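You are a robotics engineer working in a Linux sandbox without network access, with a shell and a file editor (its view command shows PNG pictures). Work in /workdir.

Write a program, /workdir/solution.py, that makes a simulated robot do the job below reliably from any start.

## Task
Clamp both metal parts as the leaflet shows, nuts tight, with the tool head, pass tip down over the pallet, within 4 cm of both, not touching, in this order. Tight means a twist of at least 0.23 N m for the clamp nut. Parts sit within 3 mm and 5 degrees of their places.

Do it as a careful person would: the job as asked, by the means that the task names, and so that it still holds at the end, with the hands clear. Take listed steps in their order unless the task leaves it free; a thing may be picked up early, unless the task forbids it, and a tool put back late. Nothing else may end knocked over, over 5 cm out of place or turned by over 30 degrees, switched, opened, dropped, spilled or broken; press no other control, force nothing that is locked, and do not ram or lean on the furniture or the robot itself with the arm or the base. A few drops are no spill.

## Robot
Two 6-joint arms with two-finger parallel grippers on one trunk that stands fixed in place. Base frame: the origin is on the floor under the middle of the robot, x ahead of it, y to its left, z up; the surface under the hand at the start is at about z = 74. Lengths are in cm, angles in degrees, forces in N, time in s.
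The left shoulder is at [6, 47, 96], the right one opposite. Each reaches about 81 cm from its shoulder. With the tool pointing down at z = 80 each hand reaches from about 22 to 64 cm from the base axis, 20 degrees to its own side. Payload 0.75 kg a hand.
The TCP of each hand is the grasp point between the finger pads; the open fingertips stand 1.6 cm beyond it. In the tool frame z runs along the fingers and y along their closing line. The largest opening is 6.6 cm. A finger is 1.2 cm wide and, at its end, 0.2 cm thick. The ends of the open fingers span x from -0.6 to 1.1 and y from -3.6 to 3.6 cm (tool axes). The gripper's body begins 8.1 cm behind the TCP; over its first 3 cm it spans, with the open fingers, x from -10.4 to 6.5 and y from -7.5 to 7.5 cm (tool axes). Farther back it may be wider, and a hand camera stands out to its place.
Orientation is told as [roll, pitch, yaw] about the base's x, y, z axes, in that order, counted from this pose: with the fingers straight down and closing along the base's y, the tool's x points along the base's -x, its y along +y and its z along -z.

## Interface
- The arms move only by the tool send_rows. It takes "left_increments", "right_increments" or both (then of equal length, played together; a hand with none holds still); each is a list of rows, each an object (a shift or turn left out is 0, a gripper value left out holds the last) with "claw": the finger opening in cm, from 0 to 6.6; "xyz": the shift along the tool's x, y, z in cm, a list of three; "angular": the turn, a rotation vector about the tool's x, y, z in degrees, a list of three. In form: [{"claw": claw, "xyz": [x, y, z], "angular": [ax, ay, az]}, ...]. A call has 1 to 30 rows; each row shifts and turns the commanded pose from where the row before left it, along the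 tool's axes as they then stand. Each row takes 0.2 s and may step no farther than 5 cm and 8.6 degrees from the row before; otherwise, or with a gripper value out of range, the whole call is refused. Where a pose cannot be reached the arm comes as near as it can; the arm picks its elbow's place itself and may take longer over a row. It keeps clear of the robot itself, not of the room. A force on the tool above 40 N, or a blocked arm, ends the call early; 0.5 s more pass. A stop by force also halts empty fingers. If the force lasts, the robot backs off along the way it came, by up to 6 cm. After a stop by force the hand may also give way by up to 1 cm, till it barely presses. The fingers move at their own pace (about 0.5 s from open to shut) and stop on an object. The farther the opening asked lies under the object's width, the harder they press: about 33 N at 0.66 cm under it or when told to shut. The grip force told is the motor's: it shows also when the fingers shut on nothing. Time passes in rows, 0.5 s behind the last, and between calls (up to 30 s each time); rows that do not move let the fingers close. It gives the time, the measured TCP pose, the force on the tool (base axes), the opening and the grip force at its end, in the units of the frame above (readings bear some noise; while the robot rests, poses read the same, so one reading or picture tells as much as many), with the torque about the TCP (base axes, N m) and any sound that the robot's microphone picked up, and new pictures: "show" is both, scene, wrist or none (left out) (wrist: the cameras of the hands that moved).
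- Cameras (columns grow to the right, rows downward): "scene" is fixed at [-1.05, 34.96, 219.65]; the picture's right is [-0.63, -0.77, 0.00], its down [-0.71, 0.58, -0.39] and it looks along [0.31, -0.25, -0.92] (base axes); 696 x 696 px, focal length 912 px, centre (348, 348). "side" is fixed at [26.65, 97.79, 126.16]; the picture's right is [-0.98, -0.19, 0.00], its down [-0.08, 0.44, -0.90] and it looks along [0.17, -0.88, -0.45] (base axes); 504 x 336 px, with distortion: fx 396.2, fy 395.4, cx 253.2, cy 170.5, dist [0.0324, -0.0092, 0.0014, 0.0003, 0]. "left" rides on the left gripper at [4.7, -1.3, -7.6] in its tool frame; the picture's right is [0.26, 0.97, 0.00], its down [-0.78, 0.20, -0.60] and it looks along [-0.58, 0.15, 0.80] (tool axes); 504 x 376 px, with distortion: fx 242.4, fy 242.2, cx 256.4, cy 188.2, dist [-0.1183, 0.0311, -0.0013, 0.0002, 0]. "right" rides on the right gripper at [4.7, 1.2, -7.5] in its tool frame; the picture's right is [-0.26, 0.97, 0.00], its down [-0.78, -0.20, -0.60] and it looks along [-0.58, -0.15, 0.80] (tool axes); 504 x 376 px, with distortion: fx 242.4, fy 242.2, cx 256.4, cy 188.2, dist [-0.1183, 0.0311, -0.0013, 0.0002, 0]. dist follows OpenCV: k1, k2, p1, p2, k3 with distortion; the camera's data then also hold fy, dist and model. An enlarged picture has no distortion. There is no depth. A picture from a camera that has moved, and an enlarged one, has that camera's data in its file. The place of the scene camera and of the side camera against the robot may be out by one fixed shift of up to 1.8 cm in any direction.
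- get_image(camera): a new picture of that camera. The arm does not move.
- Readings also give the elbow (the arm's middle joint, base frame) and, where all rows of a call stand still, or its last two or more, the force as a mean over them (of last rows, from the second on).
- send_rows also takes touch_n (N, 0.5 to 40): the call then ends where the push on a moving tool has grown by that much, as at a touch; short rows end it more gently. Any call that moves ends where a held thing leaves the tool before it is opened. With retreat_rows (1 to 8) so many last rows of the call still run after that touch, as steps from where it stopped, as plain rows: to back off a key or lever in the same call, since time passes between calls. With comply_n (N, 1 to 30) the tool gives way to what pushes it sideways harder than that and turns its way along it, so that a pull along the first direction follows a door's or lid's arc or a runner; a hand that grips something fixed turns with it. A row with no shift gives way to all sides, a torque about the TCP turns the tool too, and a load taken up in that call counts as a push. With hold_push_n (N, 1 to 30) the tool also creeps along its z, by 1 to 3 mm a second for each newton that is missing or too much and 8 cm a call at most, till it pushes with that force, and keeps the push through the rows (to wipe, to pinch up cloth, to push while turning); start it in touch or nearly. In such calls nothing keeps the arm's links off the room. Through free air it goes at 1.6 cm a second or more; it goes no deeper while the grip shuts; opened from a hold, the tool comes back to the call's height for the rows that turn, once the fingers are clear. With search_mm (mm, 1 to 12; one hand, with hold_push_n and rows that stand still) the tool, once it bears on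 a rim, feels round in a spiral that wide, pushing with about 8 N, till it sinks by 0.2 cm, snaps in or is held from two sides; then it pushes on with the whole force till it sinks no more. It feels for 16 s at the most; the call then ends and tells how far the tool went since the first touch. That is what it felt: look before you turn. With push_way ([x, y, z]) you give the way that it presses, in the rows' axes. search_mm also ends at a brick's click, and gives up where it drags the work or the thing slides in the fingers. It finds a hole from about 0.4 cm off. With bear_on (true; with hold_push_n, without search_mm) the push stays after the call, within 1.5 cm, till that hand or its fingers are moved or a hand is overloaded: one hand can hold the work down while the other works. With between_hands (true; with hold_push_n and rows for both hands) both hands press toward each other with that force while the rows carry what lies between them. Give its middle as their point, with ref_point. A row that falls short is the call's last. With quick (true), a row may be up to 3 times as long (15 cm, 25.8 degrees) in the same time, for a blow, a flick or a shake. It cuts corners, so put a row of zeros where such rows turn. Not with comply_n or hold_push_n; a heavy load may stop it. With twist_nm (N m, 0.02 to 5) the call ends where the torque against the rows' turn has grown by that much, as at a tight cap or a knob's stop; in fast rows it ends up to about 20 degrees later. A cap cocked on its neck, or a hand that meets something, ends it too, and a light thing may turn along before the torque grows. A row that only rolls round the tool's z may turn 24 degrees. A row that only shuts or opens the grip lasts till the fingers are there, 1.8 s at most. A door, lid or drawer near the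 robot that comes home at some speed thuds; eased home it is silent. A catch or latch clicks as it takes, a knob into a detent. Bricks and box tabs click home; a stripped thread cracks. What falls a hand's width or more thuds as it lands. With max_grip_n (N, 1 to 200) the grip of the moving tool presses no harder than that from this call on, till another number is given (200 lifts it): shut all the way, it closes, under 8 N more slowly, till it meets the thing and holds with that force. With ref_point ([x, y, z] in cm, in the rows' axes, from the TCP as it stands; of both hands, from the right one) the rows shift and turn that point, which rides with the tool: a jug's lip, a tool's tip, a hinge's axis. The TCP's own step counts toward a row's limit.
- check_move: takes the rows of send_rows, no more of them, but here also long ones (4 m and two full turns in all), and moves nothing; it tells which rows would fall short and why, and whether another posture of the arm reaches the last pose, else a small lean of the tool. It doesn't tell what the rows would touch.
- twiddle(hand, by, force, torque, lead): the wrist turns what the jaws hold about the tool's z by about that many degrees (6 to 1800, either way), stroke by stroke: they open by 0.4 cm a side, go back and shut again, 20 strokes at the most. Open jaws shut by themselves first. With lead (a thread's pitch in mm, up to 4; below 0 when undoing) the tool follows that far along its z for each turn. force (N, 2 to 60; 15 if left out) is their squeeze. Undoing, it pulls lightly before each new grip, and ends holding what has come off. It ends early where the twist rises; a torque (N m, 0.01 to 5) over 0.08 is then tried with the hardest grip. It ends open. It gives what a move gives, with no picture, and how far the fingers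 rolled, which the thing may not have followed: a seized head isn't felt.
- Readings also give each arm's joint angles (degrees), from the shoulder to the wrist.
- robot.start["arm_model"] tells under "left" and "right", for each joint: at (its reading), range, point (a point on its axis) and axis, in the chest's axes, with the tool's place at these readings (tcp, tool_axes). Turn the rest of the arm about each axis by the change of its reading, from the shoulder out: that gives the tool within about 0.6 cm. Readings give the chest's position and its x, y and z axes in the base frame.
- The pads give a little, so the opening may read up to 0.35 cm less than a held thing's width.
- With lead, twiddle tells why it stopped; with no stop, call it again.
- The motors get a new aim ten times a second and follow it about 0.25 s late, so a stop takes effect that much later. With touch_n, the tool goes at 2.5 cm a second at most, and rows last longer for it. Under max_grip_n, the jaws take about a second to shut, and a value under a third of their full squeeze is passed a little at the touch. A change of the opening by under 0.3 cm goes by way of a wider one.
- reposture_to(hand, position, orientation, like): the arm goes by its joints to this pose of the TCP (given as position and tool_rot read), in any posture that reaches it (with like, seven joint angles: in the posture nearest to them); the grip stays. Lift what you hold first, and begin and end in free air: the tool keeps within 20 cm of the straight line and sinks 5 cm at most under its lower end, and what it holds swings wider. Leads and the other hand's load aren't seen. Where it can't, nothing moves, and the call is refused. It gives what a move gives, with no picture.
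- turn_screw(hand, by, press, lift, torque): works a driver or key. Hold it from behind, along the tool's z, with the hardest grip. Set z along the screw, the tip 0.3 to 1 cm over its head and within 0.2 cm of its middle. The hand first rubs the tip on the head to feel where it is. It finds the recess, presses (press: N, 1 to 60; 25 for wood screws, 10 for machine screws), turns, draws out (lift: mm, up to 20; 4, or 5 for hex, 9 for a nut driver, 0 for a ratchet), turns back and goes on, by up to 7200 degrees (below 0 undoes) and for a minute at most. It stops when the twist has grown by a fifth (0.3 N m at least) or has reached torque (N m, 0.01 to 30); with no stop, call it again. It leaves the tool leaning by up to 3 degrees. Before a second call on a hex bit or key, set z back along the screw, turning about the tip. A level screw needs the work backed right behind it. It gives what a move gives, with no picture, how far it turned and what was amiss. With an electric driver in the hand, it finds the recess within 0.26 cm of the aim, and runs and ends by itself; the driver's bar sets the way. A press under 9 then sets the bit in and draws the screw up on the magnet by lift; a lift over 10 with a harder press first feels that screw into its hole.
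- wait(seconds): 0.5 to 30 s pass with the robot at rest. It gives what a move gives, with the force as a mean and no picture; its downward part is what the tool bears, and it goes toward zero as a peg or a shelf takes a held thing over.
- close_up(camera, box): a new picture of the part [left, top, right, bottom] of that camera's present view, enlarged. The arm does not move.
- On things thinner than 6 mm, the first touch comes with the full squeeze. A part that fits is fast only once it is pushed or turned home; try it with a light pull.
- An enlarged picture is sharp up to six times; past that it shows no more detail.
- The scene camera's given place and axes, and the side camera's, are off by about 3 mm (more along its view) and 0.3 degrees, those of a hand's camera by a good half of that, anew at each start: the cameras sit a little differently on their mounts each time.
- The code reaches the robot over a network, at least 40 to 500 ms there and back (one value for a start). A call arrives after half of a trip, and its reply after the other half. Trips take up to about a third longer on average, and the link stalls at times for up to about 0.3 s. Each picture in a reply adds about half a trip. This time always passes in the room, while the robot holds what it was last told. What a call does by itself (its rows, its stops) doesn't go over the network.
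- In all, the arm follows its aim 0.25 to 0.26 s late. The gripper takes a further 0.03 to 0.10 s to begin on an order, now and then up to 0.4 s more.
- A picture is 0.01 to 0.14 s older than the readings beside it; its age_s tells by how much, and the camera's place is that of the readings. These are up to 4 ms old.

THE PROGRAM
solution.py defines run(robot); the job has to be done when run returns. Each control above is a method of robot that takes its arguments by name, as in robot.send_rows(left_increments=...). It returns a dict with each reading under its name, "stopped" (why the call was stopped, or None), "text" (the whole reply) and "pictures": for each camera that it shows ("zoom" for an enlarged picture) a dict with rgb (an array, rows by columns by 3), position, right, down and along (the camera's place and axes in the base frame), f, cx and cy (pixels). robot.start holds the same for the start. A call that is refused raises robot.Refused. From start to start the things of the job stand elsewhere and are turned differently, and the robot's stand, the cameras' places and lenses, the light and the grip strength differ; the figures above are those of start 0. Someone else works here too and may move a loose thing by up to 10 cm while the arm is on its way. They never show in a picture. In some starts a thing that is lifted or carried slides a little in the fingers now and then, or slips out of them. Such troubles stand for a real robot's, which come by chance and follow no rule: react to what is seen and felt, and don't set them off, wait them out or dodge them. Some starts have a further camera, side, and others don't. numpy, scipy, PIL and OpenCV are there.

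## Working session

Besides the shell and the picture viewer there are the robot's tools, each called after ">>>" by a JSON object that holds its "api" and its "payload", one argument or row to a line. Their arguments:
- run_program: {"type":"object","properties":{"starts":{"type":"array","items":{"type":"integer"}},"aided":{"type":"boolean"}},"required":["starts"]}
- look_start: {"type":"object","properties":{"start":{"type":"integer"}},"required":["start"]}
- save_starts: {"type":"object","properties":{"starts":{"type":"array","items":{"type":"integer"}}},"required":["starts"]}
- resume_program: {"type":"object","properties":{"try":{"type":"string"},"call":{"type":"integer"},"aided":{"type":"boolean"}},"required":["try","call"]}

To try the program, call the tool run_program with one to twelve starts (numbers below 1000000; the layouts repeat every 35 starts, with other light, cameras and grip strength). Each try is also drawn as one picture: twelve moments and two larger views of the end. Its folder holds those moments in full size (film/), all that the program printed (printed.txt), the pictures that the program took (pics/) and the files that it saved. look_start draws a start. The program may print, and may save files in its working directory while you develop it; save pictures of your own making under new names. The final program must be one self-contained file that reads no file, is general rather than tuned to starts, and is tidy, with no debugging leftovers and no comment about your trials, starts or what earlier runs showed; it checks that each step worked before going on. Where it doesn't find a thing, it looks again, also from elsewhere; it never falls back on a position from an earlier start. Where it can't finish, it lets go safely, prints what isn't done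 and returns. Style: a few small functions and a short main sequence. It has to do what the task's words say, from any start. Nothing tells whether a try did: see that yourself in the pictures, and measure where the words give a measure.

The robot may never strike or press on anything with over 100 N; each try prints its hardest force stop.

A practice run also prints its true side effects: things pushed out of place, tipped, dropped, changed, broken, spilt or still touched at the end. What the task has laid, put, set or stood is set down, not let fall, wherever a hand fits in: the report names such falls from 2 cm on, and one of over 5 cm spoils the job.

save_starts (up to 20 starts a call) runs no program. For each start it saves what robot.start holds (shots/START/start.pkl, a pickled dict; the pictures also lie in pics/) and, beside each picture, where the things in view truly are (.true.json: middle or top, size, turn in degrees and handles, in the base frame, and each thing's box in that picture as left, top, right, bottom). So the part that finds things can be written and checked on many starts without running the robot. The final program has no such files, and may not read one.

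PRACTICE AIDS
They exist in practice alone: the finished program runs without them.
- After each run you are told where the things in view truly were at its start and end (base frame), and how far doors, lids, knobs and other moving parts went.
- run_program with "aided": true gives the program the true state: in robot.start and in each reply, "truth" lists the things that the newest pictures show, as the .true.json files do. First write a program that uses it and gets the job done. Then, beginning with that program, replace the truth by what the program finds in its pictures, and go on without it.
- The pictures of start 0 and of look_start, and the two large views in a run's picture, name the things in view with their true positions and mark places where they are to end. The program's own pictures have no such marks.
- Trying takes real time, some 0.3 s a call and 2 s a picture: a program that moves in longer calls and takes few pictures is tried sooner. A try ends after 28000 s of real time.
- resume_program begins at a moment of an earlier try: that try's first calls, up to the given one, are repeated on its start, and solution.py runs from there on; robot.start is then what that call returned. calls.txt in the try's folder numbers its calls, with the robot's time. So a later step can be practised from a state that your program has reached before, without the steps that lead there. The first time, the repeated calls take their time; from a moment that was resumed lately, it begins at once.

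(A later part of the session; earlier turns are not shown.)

>>> {"api": "run_program", "payload": {
  "starts": [32,33,34,59,61,62,63,55,57,41,39,64]
}}

```text
start 32: the program ran to its end; ended at 1888 s after 1312 calls; force stops 3, the hardest at 51 N; side effects: none; picture: runs/018_start32/film.png
truly, at the start (base frame, cm): pallet middle [38.5, 0.0, 77.8], turned -90.0 degrees; dowel pin middle [27.4, 15.0, 75.3], turned -66.0 degrees; dowel pin middle [41.9, 21.8, 74.6], turned -3.0 degrees; tread insert middle [40.2, 32.1, 76.7], turned -92.0 degrees; hub blank middle [48.6, 45.9, 76.4], turned -93.0 degrees; heel post middle [41.1, 42.0, 76.1], turned 112.0 degrees; heel post middle [53.5, 10.7, 75.3], turned -8.0 degrees; long strap middle [29.5, -45.9, 75.0], turned 63.0 degrees; long strap middle [29.5, -29.4, 75.8], turned 109.0 degrees; short strap middle [57.4, -26.0, 74.6], turned -163.0 degrees; clamp nut middle [37.1, -49.5, 75.3], turned -47.0 degrees; clamp nut middle [52.3, -17.4, 75.3], turned -34.0 degrees; clamp nut middle [50.6, -11.9, 75.3], turned -164.0 degrees; tool head middle [53.1, -34.0, 76.3], turned 81.0 degrees; clamp board middle [38.5, -32.5, 77.3], turned -90.0 degrees
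truly, at the end (base frame, cm): pallet middle [38.5, 0.0, 77.8], turned -90.0 degrees; dowel pin middle [38.6, 8.8, 76.9], turned -56.0 degrees; dowel pin middle [38.5, 2.8, 76.9], turned 79.0 degrees; tread insert middle [38.6, 5.8, 78.9], turned -90.0 degrees; hub blank middle [38.5, -7.9, 78.9], turned 87.0 degrees; heel post middle [38.5, -16.7, 77.1], turned -66.0 degrees; heel post middle [38.6, 16.7, 77.1], turned -39.0 degrees; long strap middle [38.6, -14.3, 79.0], turned 91.0 degrees; long strap middle [38.6, 14.3, 79.0], turned -92.0 degrees; short strap middle [38.6, -2.1, 79.0], turned -90.0 degrees; clamp nut middle [38.5, -13.7, 80.9], turned 170.0 degrees; clamp nut middle [38.5, 13.7, 80.9], turned -122.0 degrees; clamp nut middle [38.5, -2.1, 80.9], turned 81.0 degrees; tool head middle [53.4, -34.8, 76.3], turned 90.0 degrees; workpiece board middle [42.3, 33.5, 75.0], turned -92.0 degrees; clamp board middle [39.2, -31.8, 77.3], turned -92.0 degrees

start 33: the program ran to its end; ended at 1872 s after 1141 calls; force stops 0; side effects: none; picture: runs/018_start33/film.png
truly, at the start (base frame, cm): pallet middle [38.5, 10.0, 77.8], turned -90.0 degrees; dowel pin middle [24.9, 18.4, 75.3], turned 68.0 degrees; dowel pin middle [64.8, 41.5, 75.3], turned -174.0 degrees; tread insert middle [41.9, 34.6, 76.7], turned 13.0 degrees; hub blank middle [34.5, 58.3, 75.9], turned -131.0 degrees; heel post middle [31.2, 40.3, 76.1], turned 60.0 degrees; heel post middle [57.4, 40.5, 75.3], turned 5.0 degrees; long strap middle [40.8, -15.0, 75.8], turned 90.0 degrees; long strap middle [51.2, -12.6, 75.4], turned -10.0 degrees; short strap middle [53.3, 11.6, 74.6], turned -127.0 degrees; clamp nut middle [30.3, -16.3, 76.1], turned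 -69.0 degrees; clamp nut middle [42.8, -37.7, 75.3], turned -144.0 degrees; clamp nut middle [24.4, -3.0, 75.3], turned -173.0 degrees; tool head middle [46.1, -12.3, 76.6], turned 153.0 degrees; clamp board middle [38.9, -21.9, 77.3], turned -92.0 degrees; leaflet middle [68.3, 8.1, 87.3], turned -90.0 degrees
truly, at the end (base frame, cm): pallet middle [38.5, 10.0, 77.8], turned -90.0 degrees; dowel pin middle [38.5, 18.9, 76.9], turned 67.0 degrees; dowel pin middle [38.5, 12.9, 76.9], turned 145.0 degrees; tread insert middle [38.5, 15.9, 78.9], turned -89.0 degrees; hub blank middle [38.6, 2.1, 78.9], turned -130.0 degrees; heel post middle [38.6, -6.7, 77.1], turned 169.0 degrees; heel post middle [38.5, 26.7, 77.1], turned 98.0 degrees; long strap middle [38.5, 24.4, 79.0], turned -90.0 degrees; long strap middle [38.5, -4.3, 79.0], turned 91.0 degrees; short strap middle [38.5, 8.0, 79.0], turned 90.0 degrees; clamp nut middle [38.6, 7.9, 80.9], turned -160.0 degrees; clamp nut middle [38.6, -3.7, 80.9], turned 77.0 degrees; clamp nut middle [38.5, 23.7, 80.9], turned 145.0 degrees; tool head middle [46.5, -11.8, 76.6], turned 168.0 degrees; workpiece board middle [38.5, 42.5, 75.0], turned -90.0 degrees; clamp board middle [39.2, -21.6, 77.3], turned -92.0 degrees

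start 34: the program ran to its end; ended at 1779 s after 1156 calls; force stops 0; side effects: none; picture: runs/018_start34/film.png
truly, at the start (base frame, cm): pallet middle [42.3, -3.7, 77.8], turned -91.0 degrees; dowel pin middle [68.2, 24.5, 75.3], turned 82.0 degrees; dowel pin middle [29.6, 12.6, 75.3], turned -170.0 degrees; tread insert middle [37.5, 36.3, 76.7], turned 56.0 degrees; hub blank middle [68.8, 34.5, 75.9], turned -77.0 degrees; heel post middle [45.7, 21.6, 76.1], turned -97.0 degrees; heel post middle [52.0, 24.6, 76.1], turned 14.0 degrees; long strap middle [60.1, -38.6, 74.6], turned -95.0 degrees; long strap middle [41.5, -55.2, 74.6], turned -159.0 degrees; short strap middle [57.6, -14.2, 74.6], turned 14.0 degrees; clamp nut middle [53.5, -53.0, 75.3], turned 131.0 degrees; clamp nut middle [57.8, -27.9, 76.1], turned -5.0 degrees; clamp nut middle [33.3, -26.6, 75.3], turned 150.0 degrees; tool head middle [39.3, -34.9, 76.9], turned 96.0 degrees; clamp board middle [43.5, -37.5, 77.3], turned -90.0 degrees; workpiece board middle [43.5, 27.5, 75.0], turned -90.0 degrees
truly, at the end (base frame, cm): pallet middle [42.3, -3.7, 77.8], turned -91.0 degrees; dowel pin middle [42.4, -0.9, 76.9], turned 18.0 degrees; dowel pin middle [42.5, 5.1, 76.9], turned -148.0 degrees; tread insert middle [42.5, 2.0, 78.9], turned 89.0 degrees; hub blank middle [42.1, -11.6, 78.9], turned -170.0 degrees; heel post middle [42.6, 12.9, 77.1], turned 168.0 degrees; heel post middle [41.9, -20.4, 77.1], turned -168.0 degrees; long strap middle [45.2, 23.9, 75.4], turned -29.0 degrees; long strap middle [42.5, 10.3, 79.0], turned -100.0 degrees; short strap middle [57.6, -14.2, 74.6], turned 14.0 degrees; clamp nut middle [53.5, -53.0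, 75.3], turned 131.0 degrees; clamp nut middle [57.8, -28.0, 76.1], turned -6.0 degrees; clamp nut middle [33.3, -26.6, 75.3], turned 150.0 degrees; tool head middle [39.1, -34.8, 77.1], turned 78.0 degrees; clamp board middle [43.4, -37.5, 77.3], turned -90.0 degrees; workpiece board middle [43.2, 25.8, 75.0], turned -91.0 degrees
FAILED the long strap could not be brought to its place

start 59: the program ran to its end; ended at 2005 s after 1173 calls; force stops 1, the hardest at 40 N; side effects: none; picture: runs/018_start59/film.png
truly, at the start (base frame, cm): pallet middle [49.7, -5.4, 77.8], turned -103.0 degrees; dowel pin middle [33.1, 34.8, 76.1], turned 68.0 degrees; dowel pin middle [31.1, -4.3, 75.3], turned -139.0 degrees; tread insert middle [42.3, 39.8, 76.5], turned 65.0 degrees; hub blank middle [59.5, 22.4, 76.6], turned 12.0 degrees; heel post middle [61.2, 32.2, 75.3], turned 148.0 degrees; heel post middle [35.8, 29.3, 76.1], turned 37.0 degrees; long strap middle [30.8, -35.4, 75.7], turned -123.0 degrees; long strap middle [33.2, -49.7, 75.1], turned 84.0 degrees; short strap middle [44.9, -49.3, 75.1], turned 83.0 degrees; clamp nut middle [40.0, -41.5, 76.1], turned 60.0 degrees; clamp nut middle [56.9, -45.8, 76.1], turned 164.0 degrees; clamp nut middle [49.9, -51.0, 75.3], turned -90.0 degrees; tool head middle [34.2, -9.6, 76.3], turned -9.0 degrees; clamp board middle [43.5, -37.5, 77.3], turned -90.0 degrees; workpiece board middle [43.5, 27.5, 75.0], turned -90.0 degrees
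truly, at the end (base frame, cm): pallet middle [48.9, -5.3, 77.8], turned -105.0 degrees; dowel pin middle [51.2, 3.2, 76.9], turned -94.0 degrees; dowel pin middle [49.7, -2.6, 76.9], turned -73.0 degrees; tread insert middle [50.5, 0.3, 78.9], turned -105.0 degrees; hub blank middle [46.9, -12.9, 78.9], turned -49.0 degrees; heel post middle [44.5, -21.4, 77.1], turned -74.0 degrees; heel post middle [53.3, 10.8, 77.1], turned 173.0 degrees; long strap middle [52.7, 8.4, 79.0], turned -106.0 degrees; long strap middle [45.1, -19.0, 79.0], turned 75.0 degrees; short strap middle [48.3, -7.5, 79.0], turned -104.0 degrees; clamp nut middle [45.4, -18.6, 80.9], turned 25.0 degrees; clamp nut middle [52.5, 7.9, 80.9], turned -153.0 degrees; clamp nut middle [48.4, -7.4, 80.9], turned -69.0 degrees; tool head middle [35.1, -9.8, 76.3], turned -8.0 degrees; clamp board middle [43.6, -37.5, 77.3], turned -90.0 degrees; workpiece board middle [43.5, 27.5, 75.0], turned -90.0 degrees

start 61: the program ran to its end; ended at 493 s after 381 calls; force stops 4, the hardest at 40 N; side effects: none; picture: runs/018_start61/film.png
truly, at the start (base frame, cm): pallet middle [56.9, 0.5, 77.8], turned 92.0 degrees; dowel pin middle [48.2, 20.4, 74.6], turned -177.0 degrees; dowel pin middle [47.4, 24.8, 76.1], turned 162.0 degrees; tread insert middle [49.0, 33.5, 76.7], turned 95.0 degrees; hub blank middle [66.2, 42.7, 76.4], turned 124.0 degrees; heel post middle [41.2, 17.2, 75.3], turned -97.0 degrees; heel post middle [55.4, 51.8, 75.3], turned -113.0 degrees; long strap middle [40.1, -24.8, 75.4], turned -17.0 degrees; long strap middle [49.6, -27.4, 75.8], turned -26.0 degrees; short strap middle [41.4, 1.0, 74.6], turned 108.0 degrees; clamp nut middle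 [50.1, -46.3, 75.3], turned 162.0 degrees; clamp nut middle [58.8, -46.1, 75.3], turned 108.0 degrees; clamp nut middle [49.1, -35.2, 76.1], turned -58.0 degrees; tool head middle [59.8, -34.8, 77.1], turned -78.0 degrees; clamp board middle [48.5, -32.5, 77.3], turned -90.0 degrees; workpiece board middle [49.5, 32.6, 75.0], turned -87.0 degrees
truly, at the end (base frame, cm): pallet middle [56.9, 0.5, 77.8], turned 92.0 degrees; dowel pin middle [57.0, -2.3, 76.9], turned -147.0 degrees; dowel pin middle [57.2, -8.3, 76.9], turned 12.0 degrees; tread insert middle [49.0, 33.5, 76.7], turned 95.0 degrees; hub blank middle [66.2, 42.7, 76.4], turned 124.0 degrees; heel post middle [41.2, 17.2, 75.3], turned -97.0 degrees; heel post middle [55.4, 51.8, 75.3], turned -113.0 degrees; long strap middle [40.1, -24.8, 75.4], turned -17.0 degrees; long strap middle [49.6, -27.4, 75.8], turned -26.0 degrees; short strap middle [41.4, 1.0, 74.6], turned 108.0 degrees; clamp nut middle [50.1, -46.3, 75.3], turned 162.0 degrees; clamp nut middle [58.8, -46.1, 75.3], turned 108.0 degrees; clamp nut middle [49.1, -35.2, 76.1], turned -58.0 degrees; tool head middle [59.8, -34.8, 77.1], turned -78.0 degrees; clamp board middle [48.5, -32.5, 77.3], turned -90.0 degrees; workpiece board middle [49.5, 32.6, 75.0], turned -87.0 degrees
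FAILED the tread insert could not be brought to its place

start 62: the program ran to its end; ended at 2498 s after 1395 calls; force stops 0; side effects: none; picture: runs/018_start62/film.png
truly, at the start (base frame, cm): pallet middle [43.5, -5.0, 77.8], turned -90.0 degrees; dowel pin middle [47.6, 24.5, 76.1], turned -171.0 degrees; dowel pin middle [52.5, 31.1, 76.1], turned -61.0 degrees; tread insert middle [40.2, 38.9, 76.6], turned -32.0 degrees; hub blank middle [61.2, 33.8, 76.4], turned -22.0 degrees; heel post middle [30.0, 9.5, 75.3], turned -93.0 degrees; heel post middle [54.6, 7.3, 75.3], turned 56.0 degrees; long strap middle [33.0, -6.1, 74.6], turned 85.0 degrees; long strap middle [51.2, -28.2, 75.4], turned -151.0 degrees; short strap middle [28.8, -18.2, 74.6], turned -70.0 degrees; clamp nut middle [33.0, -48.9, 75.3], turned 22.0 degrees; clamp nut middle [63.5, -45.1, 75.3], turned 16.0 degrees; clamp nut middle [58.6, -21.4, 75.3], turned 54.0 degrees; tool head middle [63.6, -41.9, 76.3], turned -43.0 degrees; workpiece board middle [43.1, 27.8, 75.0], turned -95.0 degrees; clamp board middle [43.5, -37.5, 77.3], turned -90.0 degrees
truly, at the end (base frame, cm): pallet middle [43.7, -5.0, 77.8], turned -90.0 degrees; dowel pin middle [43.7, 3.8, 76.9], turned 151.0 degrees; dowel pin middle [43.7, -2.2, 76.9], turned -101.0 degrees; tread insert middle [43.7, 0.8, 78.9], turned 91.0 degrees; hub blank middle [43.8, -12.9, 78.9], turned 176.0 degrees; heel post middle [43.6, 11.7, 77.1], turned -123.0 degrees; heel post middle [43.8, -21.7, 77.1], turned 24.0 degrees; long strap middle [43.6, 9.2, 79.0], turned -89.0 degrees; long strap middle [43.9, -19.2, 79.0], turned 91.0 degrees; short strap middle [43.8, -7.3, 79.0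], turned -90.0 degrees; clamp nut middle [43.6, 8.7, 80.9], turned -63.0 degrees; clamp nut middle [43.8, -18.7, 80.9], turned -131.0 degrees; clamp nut middle [43.7, -7.1, 80.9], turned -142.0 degrees; tool head middle [63.8, -41.2, 76.3], turned -43.0 degrees; clamp board middle [43.5, -37.5, 77.3], turned -90.0 degrees; workpiece board middle [43.1, 27.8, 75.0], turned -95.0 degrees

start 63: the program ran to its end; ended at 1719 s after 1136 calls; force stops 0; side effects: none; picture: runs/018_start63/film.png
truly, at the start (base frame, cm): pallet middle [43.5, 5.0, 77.8], turned -90.0 degrees; dowel pin middle [55.0, 12.3, 75.3], turned -12.0 degrees; dowel pin middle [35.8, 42.6, 76.1], turned -145.0 degrees; tread insert middle [41.5, 36.0, 76.7], turned -90.0 degrees; hub blank middle [54.6, 35.7, 76.7], turned 8.0 degrees; heel post middle [52.7, 49.7, 75.3], turned -115.0 degrees; heel post middle [46.4, 48.6, 75.3], turned 73.0 degrees; long strap middle [59.5, -6.1, 74.6], turned 127.0 degrees; long strap middle [48.9, -37.3, 75.4], turned -109.0 degrees; short strap middle [30.0, -41.0, 74.6], turned -78.0 degrees; clamp nut middle [29.9, -11.4, 75.3], turned -80.0 degrees; clamp nut middle [54.6, -34.4, 76.1], turned 169.0 degrees; clamp nut middle [53.9, -14.7, 75.3], turned -137.0 degrees; tool head middle [71.8, -28.9, 76.1], turned -84.0 degrees; clamp board middle [43.5, -27.5, 77.3], turned -90.0 degrees
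truly, at the end (base frame, cm): pallet middle [43.6, 5.0, 77.8], turned -90.0 degrees; dowel pin middle [43.6, 7.8, 76.9], turned -34.0 degrees; dowel pin middle [43.6, 13.8, 76.9], turned 169.0 degrees; tread insert middle [43.6, 10.8, 78.9], turned -90.0 degrees; hub blank middle [43.6, -2.9, 78.9], turned -114.0 degrees; heel post middle [43.6, -11.7, 77.1], turned 124.0 degrees; heel post middle [43.6, 21.7, 77.1], turned 164.0 degrees; long strap middle [43.6, -9.3, 79.0], turned 90.0 degrees; long strap middle [43.6, 19.3, 79.0], turned -90.0 degrees; short strap middle [43.5, 3.1, 79.0], turned -89.0 degrees; clamp nut middle [43.5, 18.7, 80.9], turned -105.0 degrees; clamp nut middle [43.6, -8.7, 80.9], turned 146.0 degrees; clamp nut middle [43.6, 2.9, 80.9], turned -130.0 degrees; tool head middle [71.9, -27.4, 76.0], turned -81.0 degrees; workpiece board middle [43.5, 37.5, 75.0], turned -90.0 degrees; clamp board middle [43.5, -27.5, 77.3], turned -90.0 degrees

start 55: the program ran to its end; ended at 1886 s after 1106 calls; force stops 0; side effects: none; picture: runs/018_start55/film.png
truly, at the start (base frame, cm): pallet middle [43.9, 6.2, 77.8], turned -91.0 degrees; dowel pin middle [50.4, 30.2, 76.1], turned 75.0 degrees; dowel pin middle [27.3, -1.8, 75.3], turned -177.0 degrees; tread insert middle [36.6, 48.3, 76.6], turned -173.0 degrees; hub blank middle [57.7, 34.4, 76.7], turned 3.0 degrees; heel post middle [53.7, 42.3, 76.1], turned 37.0 degrees; heel post middle [52.0, 47.4, 76.1], turned -169.0 degrees; long strap middle [43.1, -41.2, 75.1], turned 88.0 degrees; long strap middle [56.8, -10.9, 74.6], turned 41.0 degrees; short strap middle [28.4, -10.6, 74.6], turned -67.0 degrees; clamp nut middle [29.2, 7.4, 75.3],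 turned 85.0 degrees; clamp nut middle [56.3, -32.2, 76.1], turned 95.0 degrees; clamp nut middle [35.3, -22.6, 76.1], turned -48.0 degrees; tool head middle [50.0, -23.1, 76.9], turned -30.0 degrees; clamp board middle [43.8, -28.8, 77.3], turned -79.0 degrees; workpiece board middle [43.5, 37.5, 75.0], turned -90.0 degrees
truly, at the end (base frame, cm): pallet middle [44.1, 6.2, 77.8], turned -91.0 degrees; dowel pin middle [44.2, 15.0, 76.9], turned 46.0 degrees; dowel pin middle [44.1, 9.0, 76.9], turned 169.0 degrees; tread insert middle [44.2, 12.0, 78.9], turned 88.0 degrees; hub blank middle [44.0, -1.7, 78.9], turned -88.0 degrees; heel post middle [43.8, -10.5, 77.1], turned 7.0 degrees; heel post middle [44.3, 22.9, 77.1], turned 100.0 degrees; long strap middle [44.3, 20.5, 79.0], turned -91.0 degrees; long strap middle [43.8, -8.0, 79.0], turned 90.0 degrees; short strap middle [44.1, 4.3, 79.0], turned -91.0 degrees; clamp nut middle [44.3, 19.9, 80.9], turned 83.0 degrees; clamp nut middle [44.0, 4.1, 80.9], turned 85.0 degrees; clamp nut middle [43.9, -7.5, 80.9], turned -100.0 degrees; tool head middle [48.1, -25.8, 76.8], turned -62.0 degrees; workpiece board middle [43.5, 37.5, 75.0], turned -90.0 degrees; clamp board middle [43.8, -28.8, 77.3], turned -79.0 degrees

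start 57: the program ran to its end; ended at 1693 s after 1082 calls; force stops 0; side effects: none; picture: runs/018_start57/film.png
truly, at the start (base frame, cm): pallet middle [47.2, 5.3, 77.8], turned -88.0 degrees; dowel pin middle [34.8, 18.3, 75.3], turned -170.0 degrees; dowel pin middle [59.7, 2.4, 75.3], turned -63.0 degrees; tread insert middle [40.9, 39.5, 76.7], turned 81.0 degrees; hub blank middle [59.7, 33.5, 76.5], turned 33.0 degrees; heel post middle [39.4, 50.8, 75.3], turned 132.0 degrees; heel post middle [33.6, 34.1, 76.1], turned 139.0 degrees; long strap middle [37.8, -40.6, 75.0], turned -95.0 degrees; long strap middle [40.7, -23.3, 75.8], turned 58.0 degrees; short strap middle [32.7, -8.1, 74.6], turned -66.0 degrees; clamp nut middle [32.9, -41.1, 75.3], turned -174.0 degrees; clamp nut middle [31.4, -15.4, 75.3], turned -52.0 degrees; clamp nut middle [53.4, -18.9, 76.1], turned 102.0 degrees; tool head middle [54.7, -29.3, 77.1], turned -57.0 degrees; clamp board middle [43.5, -27.5, 77.3], turned -90.0 degrees; workpiece board middle [43.5, 37.5, 75.0], turned -90.0 degrees
truly, at the end (base frame, cm): pallet middle [47.3, 5.3, 77.8], turned -87.0 degrees; dowel pin middle [47.0, 14.0, 76.9], turned -166.0 degrees; dowel pin middle [47.2, 8.0, 76.9], turned 37.0 degrees; tread insert middle [47.1, 11.0, 78.9], turned -87.0 degrees; hub blank middle [47.7, -2.6, 78.9], turned -56.0 degrees; heel post middle [48.1, -11.4, 77.1], turned -75.0 degrees; heel post middle [46.5, 21.9, 77.1], turned 81.0 degrees; long strap middle [46.7, 19.6, 79.0], turned -88.0 degrees; long strap middle [48.0, -9.0, 79.0], turned 92.0 degrees; short strap middle [47.5, 3.3, 79.0], turned -87.0 degrees; clamp nut middle [46.7, 18.9, 80.9],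 turned -162.0 degrees; clamp nut middle [47.4, 3.2, 80.9], turned 111.0 degrees; clamp nut middle [48.0, -8.4, 80.9], turned 11.0 degrees; tool head middle [57.9, -33.6, 77.1], turned -63.0 degrees; workpiece board middle [43.5, 37.5, 75.0], turned -90.0 degrees; clamp board middle [44.0, -27.6, 77.3], turned -90.0 degrees

start 41: the program ran to its end; ended at 1778 s after 1084 calls; force stops 0; side effects: none; picture: runs/018_start41/film.png
truly, at the start (base frame, cm): pallet middle [44.2, -8.7, 77.8], turned -88.0 degrees; dowel pin middle [56.3, 6.8, 75.3], turned 167.0 degrees; dowel pin middle [32.4, -8.9, 75.3], turned -131.0 degrees; tread insert middle [39.9, 31.3, 76.7], turned 103.0 degrees; hub blank middle [59.1, 21.3, 76.7], turned 153.0 degrees; heel post middle [59.9, 6.4, 75.3], turned 101.0 degrees; heel post middle [44.8, 43.2, 75.3], turned 5.0 degrees; long strap middle [31.1, -33.8, 75.6], turned 102.0 degrees; long strap middle [29.5, -57.0, 74.6], turned 113.0 degrees; short strap middle [62.2, -35.8, 74.6], turned -64.0 degrees; clamp nut middle [39.5, -57.8, 75.3], turned -105.0 degrees; clamp nut middle [51.7, -54.5, 75.3], turned 149.0 degrees; clamp nut middle [55.9, -27.1, 75.3], turned 79.0 degrees; tool head middle [56.2, -44.7, 77.1], turned -57.0 degrees; clamp board middle [43.5, -42.5, 77.3], turned -90.0 degrees; workpiece board middle [45.1, 24.7, 75.0], turned -89.0 degrees
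truly, at the end (base frame, cm): pallet middle [44.3, -8.7, 77.8], turned -88.0 degrees; dowel pin middle [44.2, -5.9, 76.9], turned -164.0 degrees; dowel pin middle [44.0, 0.1, 76.9], turned -144.0 degrees; tread insert middle [44.1, -3.0, 78.9], turned -88.0 degrees; hub blank middle [44.5, -16.6, 78.9], turned 93.0 degrees; heel post middle [44.8, -25.4, 77.1], turned -106.0 degrees; heel post middle [43.7, 8.0, 77.1], turned 97.0 degrees; long strap middle [44.8, -23.0, 79.0], turned 92.0 degrees; long strap middle [43.8, 5.5, 79.0], turned -89.0 degrees; short strap middle [44.4, -11.0, 79.0], turned 92.0 degrees; clamp nut middle [44.7, -22.4, 80.9], turned -106.0 degrees; clamp nut middle [43.8, 5.0, 80.9], turned 75.0 degrees; tool head middle [57.8, -45.1, 76.6], turned -68.0 degrees; clamp board middle [43.5, -42.5, 77.3], turned -90.0 degrees; workpiece board middle [45.1, 24.7, 75.0], turned -89.0 degrees

start 39: the program ran to its end; ended at 1881 s after 1006 calls; force stops 0; side effects: none; picture: runs/018_start39/film.png
truly, at the start (base frame, cm): pallet middle [44.1, 3.9, 77.8], turned -88.0 degrees; dowel pin middle [28.6, 42.7, 76.1], turned 166.0 degrees; dowel pin middle [34.1, 24.1, 75.3], turned 31.0 degrees; tread insert middle [39.8, 46.8, 76.7], turned -106.0 degrees; hub blank middle [70.5, 39.3, 75.9], turned -172.0 degrees; heel post middle [57.5, 16.6, 75.3], turned -68.0 degrees; heel post middle [35.3, 31.7, 76.1], turned 34.0 degrees; long strap middle [62.0, -25.2, 74.6], turned -162.0 degrees; long strap middle [29.7, -6.0, 74.6], turned 144.0 degrees; short strap middle [50.4, -38.3, 75.4], turned 119.0 degrees; clamp nut middle [43.4, -35.8, 76.1], turned 8.0 degrees; clamp nut middle [57.5, -36.9, 76.1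], turned -17.0 degrees; clamp nut middle [60.8, -16.2, 75.3], turned 99.0 degrees; tool head middle [55.7, 3.9, 76.1], turned 171.0 degrees; clamp board middle [42.4, -31.0, 77.3], turned -86.0 degrees; workpiece board middle [41.9, 36.9, 75.0], turned -92.0 degrees
truly, at the end (base frame, cm): pallet middle [44.2, 3.9, 77.8], turned -87.0 degrees; dowel pin middle [44.1, 6.7, 76.9], turned 126.0 degrees; dowel pin middle [43.8, 12.7, 76.9], turned 36.0 degrees; tread insert middle [44.0, 9.7, 78.9], turned 92.0 degrees; hub blank middle [44.6, -4.0, 78.9], turned 130.0 degrees; heel post middle [45.0, -12.7, 77.1], turned 115.0 degrees; heel post middle [43.4, 20.6, 77.1], turned -23.0 degrees; long strap middle [44.9, -10.4, 79.0], turned 92.0 degrees; long strap middle [43.5, 18.3, 79.0], turned -87.0 degrees; short strap middle [44.3, 1.8, 79.0], turned -87.0 degrees; clamp nut middle [43.5, 17.6, 80.9], turned 33.0 degrees; clamp nut middle [44.9, -9.7, 80.9], turned -16.0 degrees; clamp nut middle [44.3, 1.8, 80.9], turned 94.0 degrees; tool head middle [55.0, 3.9, 76.0], turned 167.0 degrees; workpiece board middle [41.9, 36.9, 75.0], turned -92.0 degrees; clamp board middle [43.3, -30.7, 77.3], turned -86.0 degrees

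start 64: the program ran to its end; ended at 1814 s after 1252 calls; force stops 0; side effects: none; picture: runs/018_start64/film.png
truly, at the start (base frame, cm): pallet middle [50.3, 5.8, 77.8], turned 79.0 degrees; dowel pin middle [40.0, 34.3, 76.1], turned 168.0 degrees; dowel pin middle [58.3, 48.7, 75.3], turned 156.0 degrees; tread insert middle [50.1, 37.2, 76.7], turned -30.0 degrees; hub blank middle [45.3, 50.6, 76.4], turned 69.0 degrees; heel post middle [64.6, 30.5, 75.3], turned -42.0 degrees; heel post middle [34.0, 49.9, 75.3], turned 149.0 degrees; long strap middle [27.7, -13.3, 74.6], turned -103.0 degrees; long strap middle [33.8, 12.4, 74.6], turned 100.0 degrees; short strap middle [31.3, -41.8, 74.6], turned -167.0 degrees; clamp nut middle [33.4, -13.5, 75.3], turned -64.0 degrees; clamp nut middle [40.2, -36.7, 76.1], turned -54.0 degrees; clamp nut middle [56.6, -29.8, 76.1], turned -89.0 degrees; tool head middle [48.8, -23.1, 77.1], turned 125.0 degrees; clamp board middle [43.5, -27.5, 77.3], turned -90.0 degrees; workpiece board middle [43.5, 37.5, 75.0], turned -90.0 degrees
truly, at the end (base frame, cm): pallet middle [50.4, 5.8, 77.8], turned 79.0 degrees; dowel pin middle [49.9, 3.0, 76.9], turned -1.0 degrees; dowel pin middle [48.8, -2.9, 76.9], turned 52.0 degrees; tread insert middle [49.4, 0.1, 78.9], turned 79.0 degrees; hub blank middle [52.0, 13.5, 78.9], turned -61.0 degrees; heel post middle [53.6, 22.1, 77.1], turned -127.0 degrees; heel post middle [47.2, -10.6, 77.1], turned 68.0 degrees; long strap middle [47.6, -8.1, 79.0], turned 75.0 degrees; long strap middle [53.1, 19.8, 79.0], turned -101.0 degrees; short strap middle [50.8, 8.0, 79.0], turned -102.0 degrees; clamp nut middle [47.8, -7.7, 80.9],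 turned -111.0 degrees; clamp nut middle [50.8, 7.8, 80.9], turned -24.0 degrees; clamp nut middle [53.1, 19.2, 80.9], turned 26.0 degrees; tool head middle [49.1, -22.8, 77.1], turned 125.0 degrees; workpiece board middle [43.5, 37.5, 75.0], turned -90.0 degrees; clamp board middle [43.5, -27.5, 77.3], turned -90.0 degrees
```

```bash
cd /workdir; ls runs | tail -n 14; cp -r src /tmp/src_018; for s in 32 33 34 59 61 62 63 55 57 41 39 64; do echo "== $s: $(grep -c TROUBLE runs/018_start$s/log.txt) troubles; $(cat runs/018_start$s/printed.txt | head -5)"; grep -E "TROUBLE|TUG|tugged|DRAG|dragged|FAILED|STOP|DRAW|MISSED|PALLET MOVED|TWIST|TIP|HOME" runs/018_start$s/log.txt | cut -c1-170 | head -40; done
```

```text
018_start59
018_start61
018_start62
018_start63
018_start64
999_start10
999_start15
999_start17
999_start19
999_start2
999_start5
999_start6
999_start7
999_start9
== 32: 7 troubles; 
[320 379s] TROUBLE the heel post is not where it was
[422 506s] MISSED
[423 508s] TROUBLE the heel post lies badly in the hand
[594 709s] STOP right stopped in row 8 (right hand): the held thing left the tool; the commanded pose is now the measured one [ 36.18 -39.09  83.70]
[594 709s] TROUBLE the load slipped out
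[621 746s] STOP right stopped in row 2 (right hand): the force on the tool passed its limit at 48 N (the readings are from after the [ 29.52 -44.31  76.61]
[622 747s] TROUBLE the hand does not get at the long strap
[639 773s] TROUBLE the fingers missed the long strap
[648 789s] STOP right stopped in row 2 (right hand): the force on the tool passed its limit at 51 N (the readings are from after the [ 30.61 -44.15  76.15]
[649 790s] STOP right stopped in row 2 (right hand): the force on the tool passed its limit at 49 N (the readings are from after the [ 30.61 -44.16  76.15]
[649 790s] TROUBLE the hand does not get at the long strap
[736 905s] STOP left stopped in row 10 (left hand): the held thing left the tool; the commanded pose is now the measured one [38.36 12.74 88.01]
[736 905s] TROUBLE the load slipped out
[882 1172s] STOP left stopped in row 4 (left hand): the torque grew by the amount asked; the commanded pose is now the measured one [38.84 13.49 82.39]
[887 1180s] TWIST 0.32
[1015 1400s] STOP right stopped in row 3 (right hand): the torque grew by the amount asked; the commanded pose is now the measured one [38.47 -2.30 82.88]
[1037 1433s] STOP right stopped in row 3 (right hand): the torque grew by the amount asked; the commanded pose is now the measured one [38.51 -2.26 82.27]
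[1049 1452s] TWIST 0.29
[1198 1727s] STOP right stopped in row 13 (right hand): the torque grew by the amount asked; the commanded pose is now the measured on [ 38.79 -14.07  82.12]
[1203 1735s] TWIST 0.34
[1258 1811s] TIP [-0.24  0.03  0.26] 0.78
[1270 1824s] TIP [-0.18 -0.08  0.20] 0.23
[1286 1846s] HOME [-23.53  35.13   0.15] 60.84 0.26
== 33: 8 troubles; 
[654 926s] STOP left stopped in row 4 (left hand): the torque grew by the amount asked; the commanded pose is now the measured one [38.65 23.49 82.18]
[659 933s] TWIST 0.44
[785 1171s] STOP left stopped in row 3 (left hand): the torque grew by the amount asked; the commanded pose is now the measured one [38.58  7.60 82.19]
[794 1186s] TWIST 0.43
[810 1212s] TROUBLE the fingers missed the clamp nut
[841 1287s] TROUBLE the clamp nut is not where it was
[963 1531s] STOP right stopped in row 3 (right hand): the torque grew by the amount asked; the commanded pose is now the measured one [38.60 -3.69 82.64]
[970 1542s] TWIST 0.36
[986 1565s] DRAW IN [ 39.63  50.75  57.45   0.43  82.20 144.27] [  0   0 -10   0  30   0] 1.01 0.98
[1031 1653s] TIP [ 0.15 -0.17  0.08] 1.25
[1044 1669s] TIP [-0.06  0.14  0.07] 0.43
[1059 1691s] HOME [-24.97  -6.05   2.35] 158.08 2.00
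[1068 1710s] TROUBLE the hand does not get at the tool head
[1076 1722s] TROUBLE the tool head is not where it was
[1083 1736s] TROUBLE the tool head is not where it was
[1092 1755s] TROUBLE the tool head is not where it was
[1101 1780s] TROUBLE the tool head is not where it was
[1109 1800s] TROUBLE the tool head is not where it was
== 34: 7 troubles; FAILED the long strap could not be brought to its place
[504 841s] TROUBLE the hand does not get at the long strap
[573 959s] MISSED
[607 1004s] MISSED
[636 1041s] MISSED
[666 1079s] MISSED
[667 1083s] TROUBLE the long strap does not go in
[721 1159s] MISSED
[752 1199s] MISSED
[781 1236s] MISSED
[813 1278s] MISSED
[814 1281s] TROUBLE the long strap does not go in
[868 1358s] MISSED
[903 1403s] MISSED
[934 1443s] MISSED
[965 1483s] MISSED
[966 1487s] TROUBLE the long strap does not go in
[1022 1566s] MISSED
[1053 1606s] MISSED
[1088 1651s] MISSED
[1118 1690s] MISSED
[1119 1694s] TROUBLE the long strap does not go in
[1139 1729s] TROUBLE the hand does not get at the long strap
[1155 1774s] TROUBLE the fingers missed the long strap
[1155 1774s] FAILED the long strap could not be brought to its place
== 59: 2 troubles; 
[195 291s] TROUBLE the hand does not get at the dowel pin
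[208 308s] TROUBLE the hand does not get at the dowel pin
[251 365s] DRAG 65.97 [-2.76  2.31  0.00] right 4.50
[263 405s] dragged 0.74 [-0.08  0.02  0.01] [25.4, 5.0, -1.8]
[264 408s] STOP right stopped in row 13 (right hand): the force on the tool passed its limit at 40 N (the readings are from after th [49.26 -7.23 80.60]
[264 408s] dragged 0.74 [-0.10 -0.01  0.02] [-5.2, -4.3, -1.4]
[265 413s] dragged 0.74 [-0.15  0.02  0.03] [9.8, -12.0, -6.6]
[266 418s] dragged 0.74 [-0.84  0.06  0.07] [31.1, -4.6, -1.0]
[270 426s] PALLET MOVED 0.32 0.38
[306 493s] DRAW IN [54.14 53.23 62.38 31.81 60.38 96.17] [  0   0  -5   0  30 -40] 1.02 0.97
[838 1357s] STOP left stopped in row 4 (left hand): the torque grew by the amount asked; the commanded pose is now the measured one [52.36  7.64 82.66]
[843 1366s] TWIST 0.41
[977 1635s] STOP right stopped in row 12 (right hand): the torque grew by the amount asked; the commanded pose is now the measured on [48.46 -7.30 82.17]
[982 1644s] TWIST 0.40
[1098 1872s] STOP right stopped in row 5 (right hand): the torque grew by the amount asked; the commanded pose is now the measured one [ 45.43 -18.40  81.94]
[1107 1887s] TWIST 0.43
[1142 1943s] TIP [-0.05 -0.02  0.04] 0.63
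[1154 1959s] TIP [ 0.06 -0.10  0.10] 0.57
[1172 1999s] HOME [-0.39  0.01  0.25] 0.23 0.10
== 61: 16 troubles; FAILED the tread insert could not be brought to its place
[300 403s] DRAG 67.42 [-3.55  0.63  0.00] left 28.50
[310 428s] STOP left stopped in row 11 (left hand): the force on the tool passed its limit at 40 N (the readings are from after the [56.55  3.33 81.76]
[310 428s] dragged 0.72 [-0.04  0.06  0.02] [10.1, -9.9, 0.9]
[311 430s] STOP left stopped in row 9 (left hand): the force on the tool passed its limit at 40 N (the readings are from after the  [56.40  3.49 81.82]
[311 430s] dragged 0.72 [-0.19  0.22  0.08] [-8.6, 7.7, -2.0]
[312 431s] STOP left stopped in row 4 (left hand): the force on the tool passed its limit at 40 N (the readings are from after the  [56.30  3.60 81.86]
[312 431s] dragged 0.70 [-0.29  0.33  0.12] [-19.4, 15.4, -3.4]
[313 433s] STOP left stopped in row 3 (left hand): the force on the tool passed its limit at 40 N (the readings are from after the  [56.21  3.68 81.91]
[313 433s] dragged 0.70 [-0.37  0.41  0.17] [-17.5, 13.6, -3.8]
[317 439s] PALLET MOVED 0.30 0.38
[317 439s] TROUBLE no hand gets at the tread insert
[321 444s] TROUBLE no hand gets at the tread insert
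[325 448s] TROUBLE no hand gets at the tread insert
[329 451s] TROUBLE no hand gets at the tread insert
[333 454s] TROUBLE no hand gets at the tread insert
[337 457s] TROUBLE no hand gets at the tread insert
[341 460s] TROUBLE no hand gets at the tread insert
[345 464s] TROUBLE no hand gets at the tread insert
[349 467s] TROUBLE no hand gets at the tread insert
[352 470s] TROUBLE no hand gets at the tread insert
[356 472s] TROUBLE no hand gets at the tread insert
[360 475s] TROUBLE no hand gets at the tread insert
[364 478s] TROUBLE no hand gets at the tread insert
[368 481s] TROUBLE no hand gets at the tread insert
[372 483s] TROUBLE no hand gets at the tread insert
[376 486s] TROUBLE no hand gets at the tread insert
[380 489s] FAILED the tread insert could not be brought to its place
== 62: 3 troubles; 
[365 541s] TROUBLE the hub blank is not where it was
[480 737s] TROUBLE the hand does not get at the heel post
[820 1348s] STOP left stopped in row 3 (left hand): the torque grew by the amount asked; the commanded pose is now the measured one [43.90  8.64 81.88]
[830 1367s] TWIST 0.36
[977 1687s] STOP right stopped in row 3 (right hand): the torque grew by the amount asked; the commanded pose is now the measured one [43.82 -6.98 82.56]
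[992 1713s] TWIST 0.45
[1095 1876s] TROUBLE the fingers missed the clamp nut
[1260 2232s] STOP right stopped in row 3 (right hand): the torque grew by the amount asked; the commanded pose is now the measured one [ 44.05 -18.65  82.04]
[1271 2252s] TWIST 0.38
[1289 2282s] DRAW IN [  3.75  50.33  62.27  13.44  57.82 125.38] [  0   0 -10   0  50 -40] 1.05 0.97
[1334 2365s] TIP [ 0.03  0.31 -0.08] 0.23
[1352 2390s] TIP [-0.06 -0.22 -0.22] 1.00
[1366 2414s] HOME [-27.85  44.42   0.25] 136.28 3.18
== 63: 1 troubles; 
[344 407s] STOP left stopped in row 14 (left hand): the held thing left the tool; the commanded pose is now the measured one [50.82 24.26 84.68]
[344 407s] TROUBLE the load slipped out
[517 619s] TUG 4.67 long strap 4.97 [-3.17 -3.80  0.00] [ 0.00  0.00 30.00]
[531 665s] tugged 3.19 [0.49 0.70 1.20] [18.2, 12.5, -8.7]
[538 671s] TUG 3.89 long strap 4.78 [-3.05 -1.37  0.00] [  0.00   0.00 -60.00]
[548 698s] tugged 3.23 [0.61 0.11 1.45] [-15.2, -15.0, 13.2]
[724 977s] STOP left stopped in row 3 (left hand): the torque grew by the amount asked; the commanded pose is now the measured one [43.87 18.52 82.05]
[733 991s] TWIST 0.42
[871 1243s] STOP left stopped in row 12 (left hand): the torque grew by the amount asked; the commanded pose is now the measured one [43.38  2.38 82.34]
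[876 1252s] TWIST 0.40
[996 1474s] STOP right stopped in row 4 (right hand): the torque grew by the amount asked; the commanded pose is now the measured one [43.71 -8.40 82.70]
[1014 1500s] TWIST 0.37
[1030 1520s] DRAW IN [ 18.05  62.20  44.32 -15.19  34.97  19.71] [  0   0  -5   0  80 120] 1.19 1.01
[1076 1616s] TIP [-0.04 -0.15  0.05] 0.61
[1090 1632s] TIP [-0.05 -0.11  0.08] 0.71
[1104 1652s] HOME [-35.15  21.65  -0.02] 79.99 14.81
== 55: 0 troubles; 
[662 1049s] STOP left stopped in row 13 (left hand): the torque grew by the amount asked; the commanded pose is now the measured one [44.35 19.55 82.18]
[669 1062s] TWIST 0.41
[839 1384s] STOP left stopped in row 12 (left hand): the torque grew by the amount asked; the commanded pose is now the measured one [43.91  3.79 82.27]
[844 1393s] TWIST 0.40
[968 1636s] STOP right stopped in row 3 (right hand): the torque grew by the amount asked; the commanded pose is now the measured one [43.79 -7.33 82.54]
[980 1658s] TWIST 0.49
[985 1662s] TUG 1.14 tool head 1.73 [-1.07 -3.33  0.00] [0.00 0.00 0.00]
[995 1680s] tugged 2.86 [ 0.05 -0.01 -0.05] [16.4, 5.9, -8.7]
[1054 1794s] TIP [-0.08  0.10  0.06] 0.48
[1068 1813s] TIP [-0.20  0.09  0.15] 0.36
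[1081 1835s] HOME [-21.37   7.51  -0.68] 150.78 0.36
== 57: 2 troubles; 
[425 584s] TROUBLE the long strap is not where it was
[703 1003s] TWIST 0.38
[821 1262s] STOP left stopped in row 12 (left hand): the torque grew by the amount asked; the commanded pose is now the measured one [47.41  3.79 82.98]
[826 1270s] TWIST 0.36
[955 1512s] STOP right stopped in row 4 (right hand): the torque grew by the amount asked; the commanded pose is now the measured one [48.19 -8.80 82.24]
[963 1526s] TWIST 0.39
[970 1537s] TROUBLE the tool head is not where it was
[1026 1611s] TIP [-0.10 -0.31 -0.06] 1.42
[1038 1625s] TIP [-0.04 -0.02  0.16] 0.46
[1056 1648s] HOME [-23.26  30.48  -1.57] 34.05 1.54
== 41: 0 troubles; 
[702 1061s] STOP left stopped in row 12 (left hand): the torque grew by the amount asked; the commanded pose is now the measured one [43.72  4.38 82.05]
[708 1071s] TWIST 0.39
[849 1353s] STOP right stopped in row 3 (right hand): the torque grew by the amount asked; the commanded pose is now the measured one [ 44.28 -10.62  82.57]
[857 1368s] TWIST 0.42
[1010 1670s] STOP right stopped in row 3 (right hand): the torque grew by the amount asked; the commanded pose is now the measured one [ 44.75 -22.35  82.14]
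[1020 1687s] TWIST 0.45
[1054 1730s] TIP [ 0.09  0.07 -0.13] 0.72
[1067 1748s] TIP [0.27 0.19 0.06] 0.77
[1083 1773s] HOME [ 0.85  0.83 -2.01] 12.21 5.02
== 39: 1 troubles; 
[429 676s] TROUBLE the short strap is not where it was
[678 1145s] STOP left stopped in row 3 (left hand): the torque grew by the amount asked; the commanded pose is now the measured one [43.50 17.56 82.29]
[688 1164s] TWIST 0.48
[810 1442s] STOP left stopped in row 13 (left hand): the torque grew by the amount asked; the commanded pose is now the measured one [43.95  1.72 82.93]
[817 1455s] TWIST 0.40
[924 1690s] STOP right stopped in row 12 (right hand): the torque grew by the amount asked; the commanded pose is now the measured on [45.22 -9.93 82.02]
[931 1704s] TWIST 0.38
[948 1734s] DRAW IN [-30.51  58.21  49.46 -36.13  54.72  74.12] [  0   0  -5 -40  60  40] 1.13 1.02
[969 1789s] TIP [-0.08 -0.15  0.05] 0.80
[984 1811s] TIP [0.04 0.11 0.15] 0.79
[1005 1874s] HOME [-0.15  0.04 -0.01] 5.79 18.31
== 64: 3 troubles; 
[651 788s] TROUBLE the clamp nut is not where it was
[768 1001s] STOP right stopped in row 12 (right hand): the torque grew by the amount asked; the commanded pose is now the measured on [47.86 -7.80 82.35]
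[775 1013s] TWIST 0.42
[947 1308s] STOP left stopped in row 3 (left hand): the torque grew by the amount asked; the commanded pose is now the measured one [50.86  7.56 82.89]
[956 1321s] TWIST 0.39
[1098 1574s] STOP left stopped in row 3 (left hand): the torque grew by the amount asked; the commanded pose is now the measured one [53.15 18.94 82.63]
[1113 1598s] STOP left stopped in row 3 (left hand): the torque grew by the amount asked; the commanded pose is now the measured one [52.98 18.91 82.56]
[1120 1608s] TWIST 0.37
[1152 1660s] TROUBLE the tool head is not where it was
[1184 1709s] TIP [0.08 0.08 0.09] 0.70
[1198 1725s] TIP [0.22 0.16 0.02] 0.53
[1213 1745s] HOME [-8.45 16.21 -0.34] 68.71 7.40
[1222 1763s] TROUBLE the hand does not get at the tool head
```

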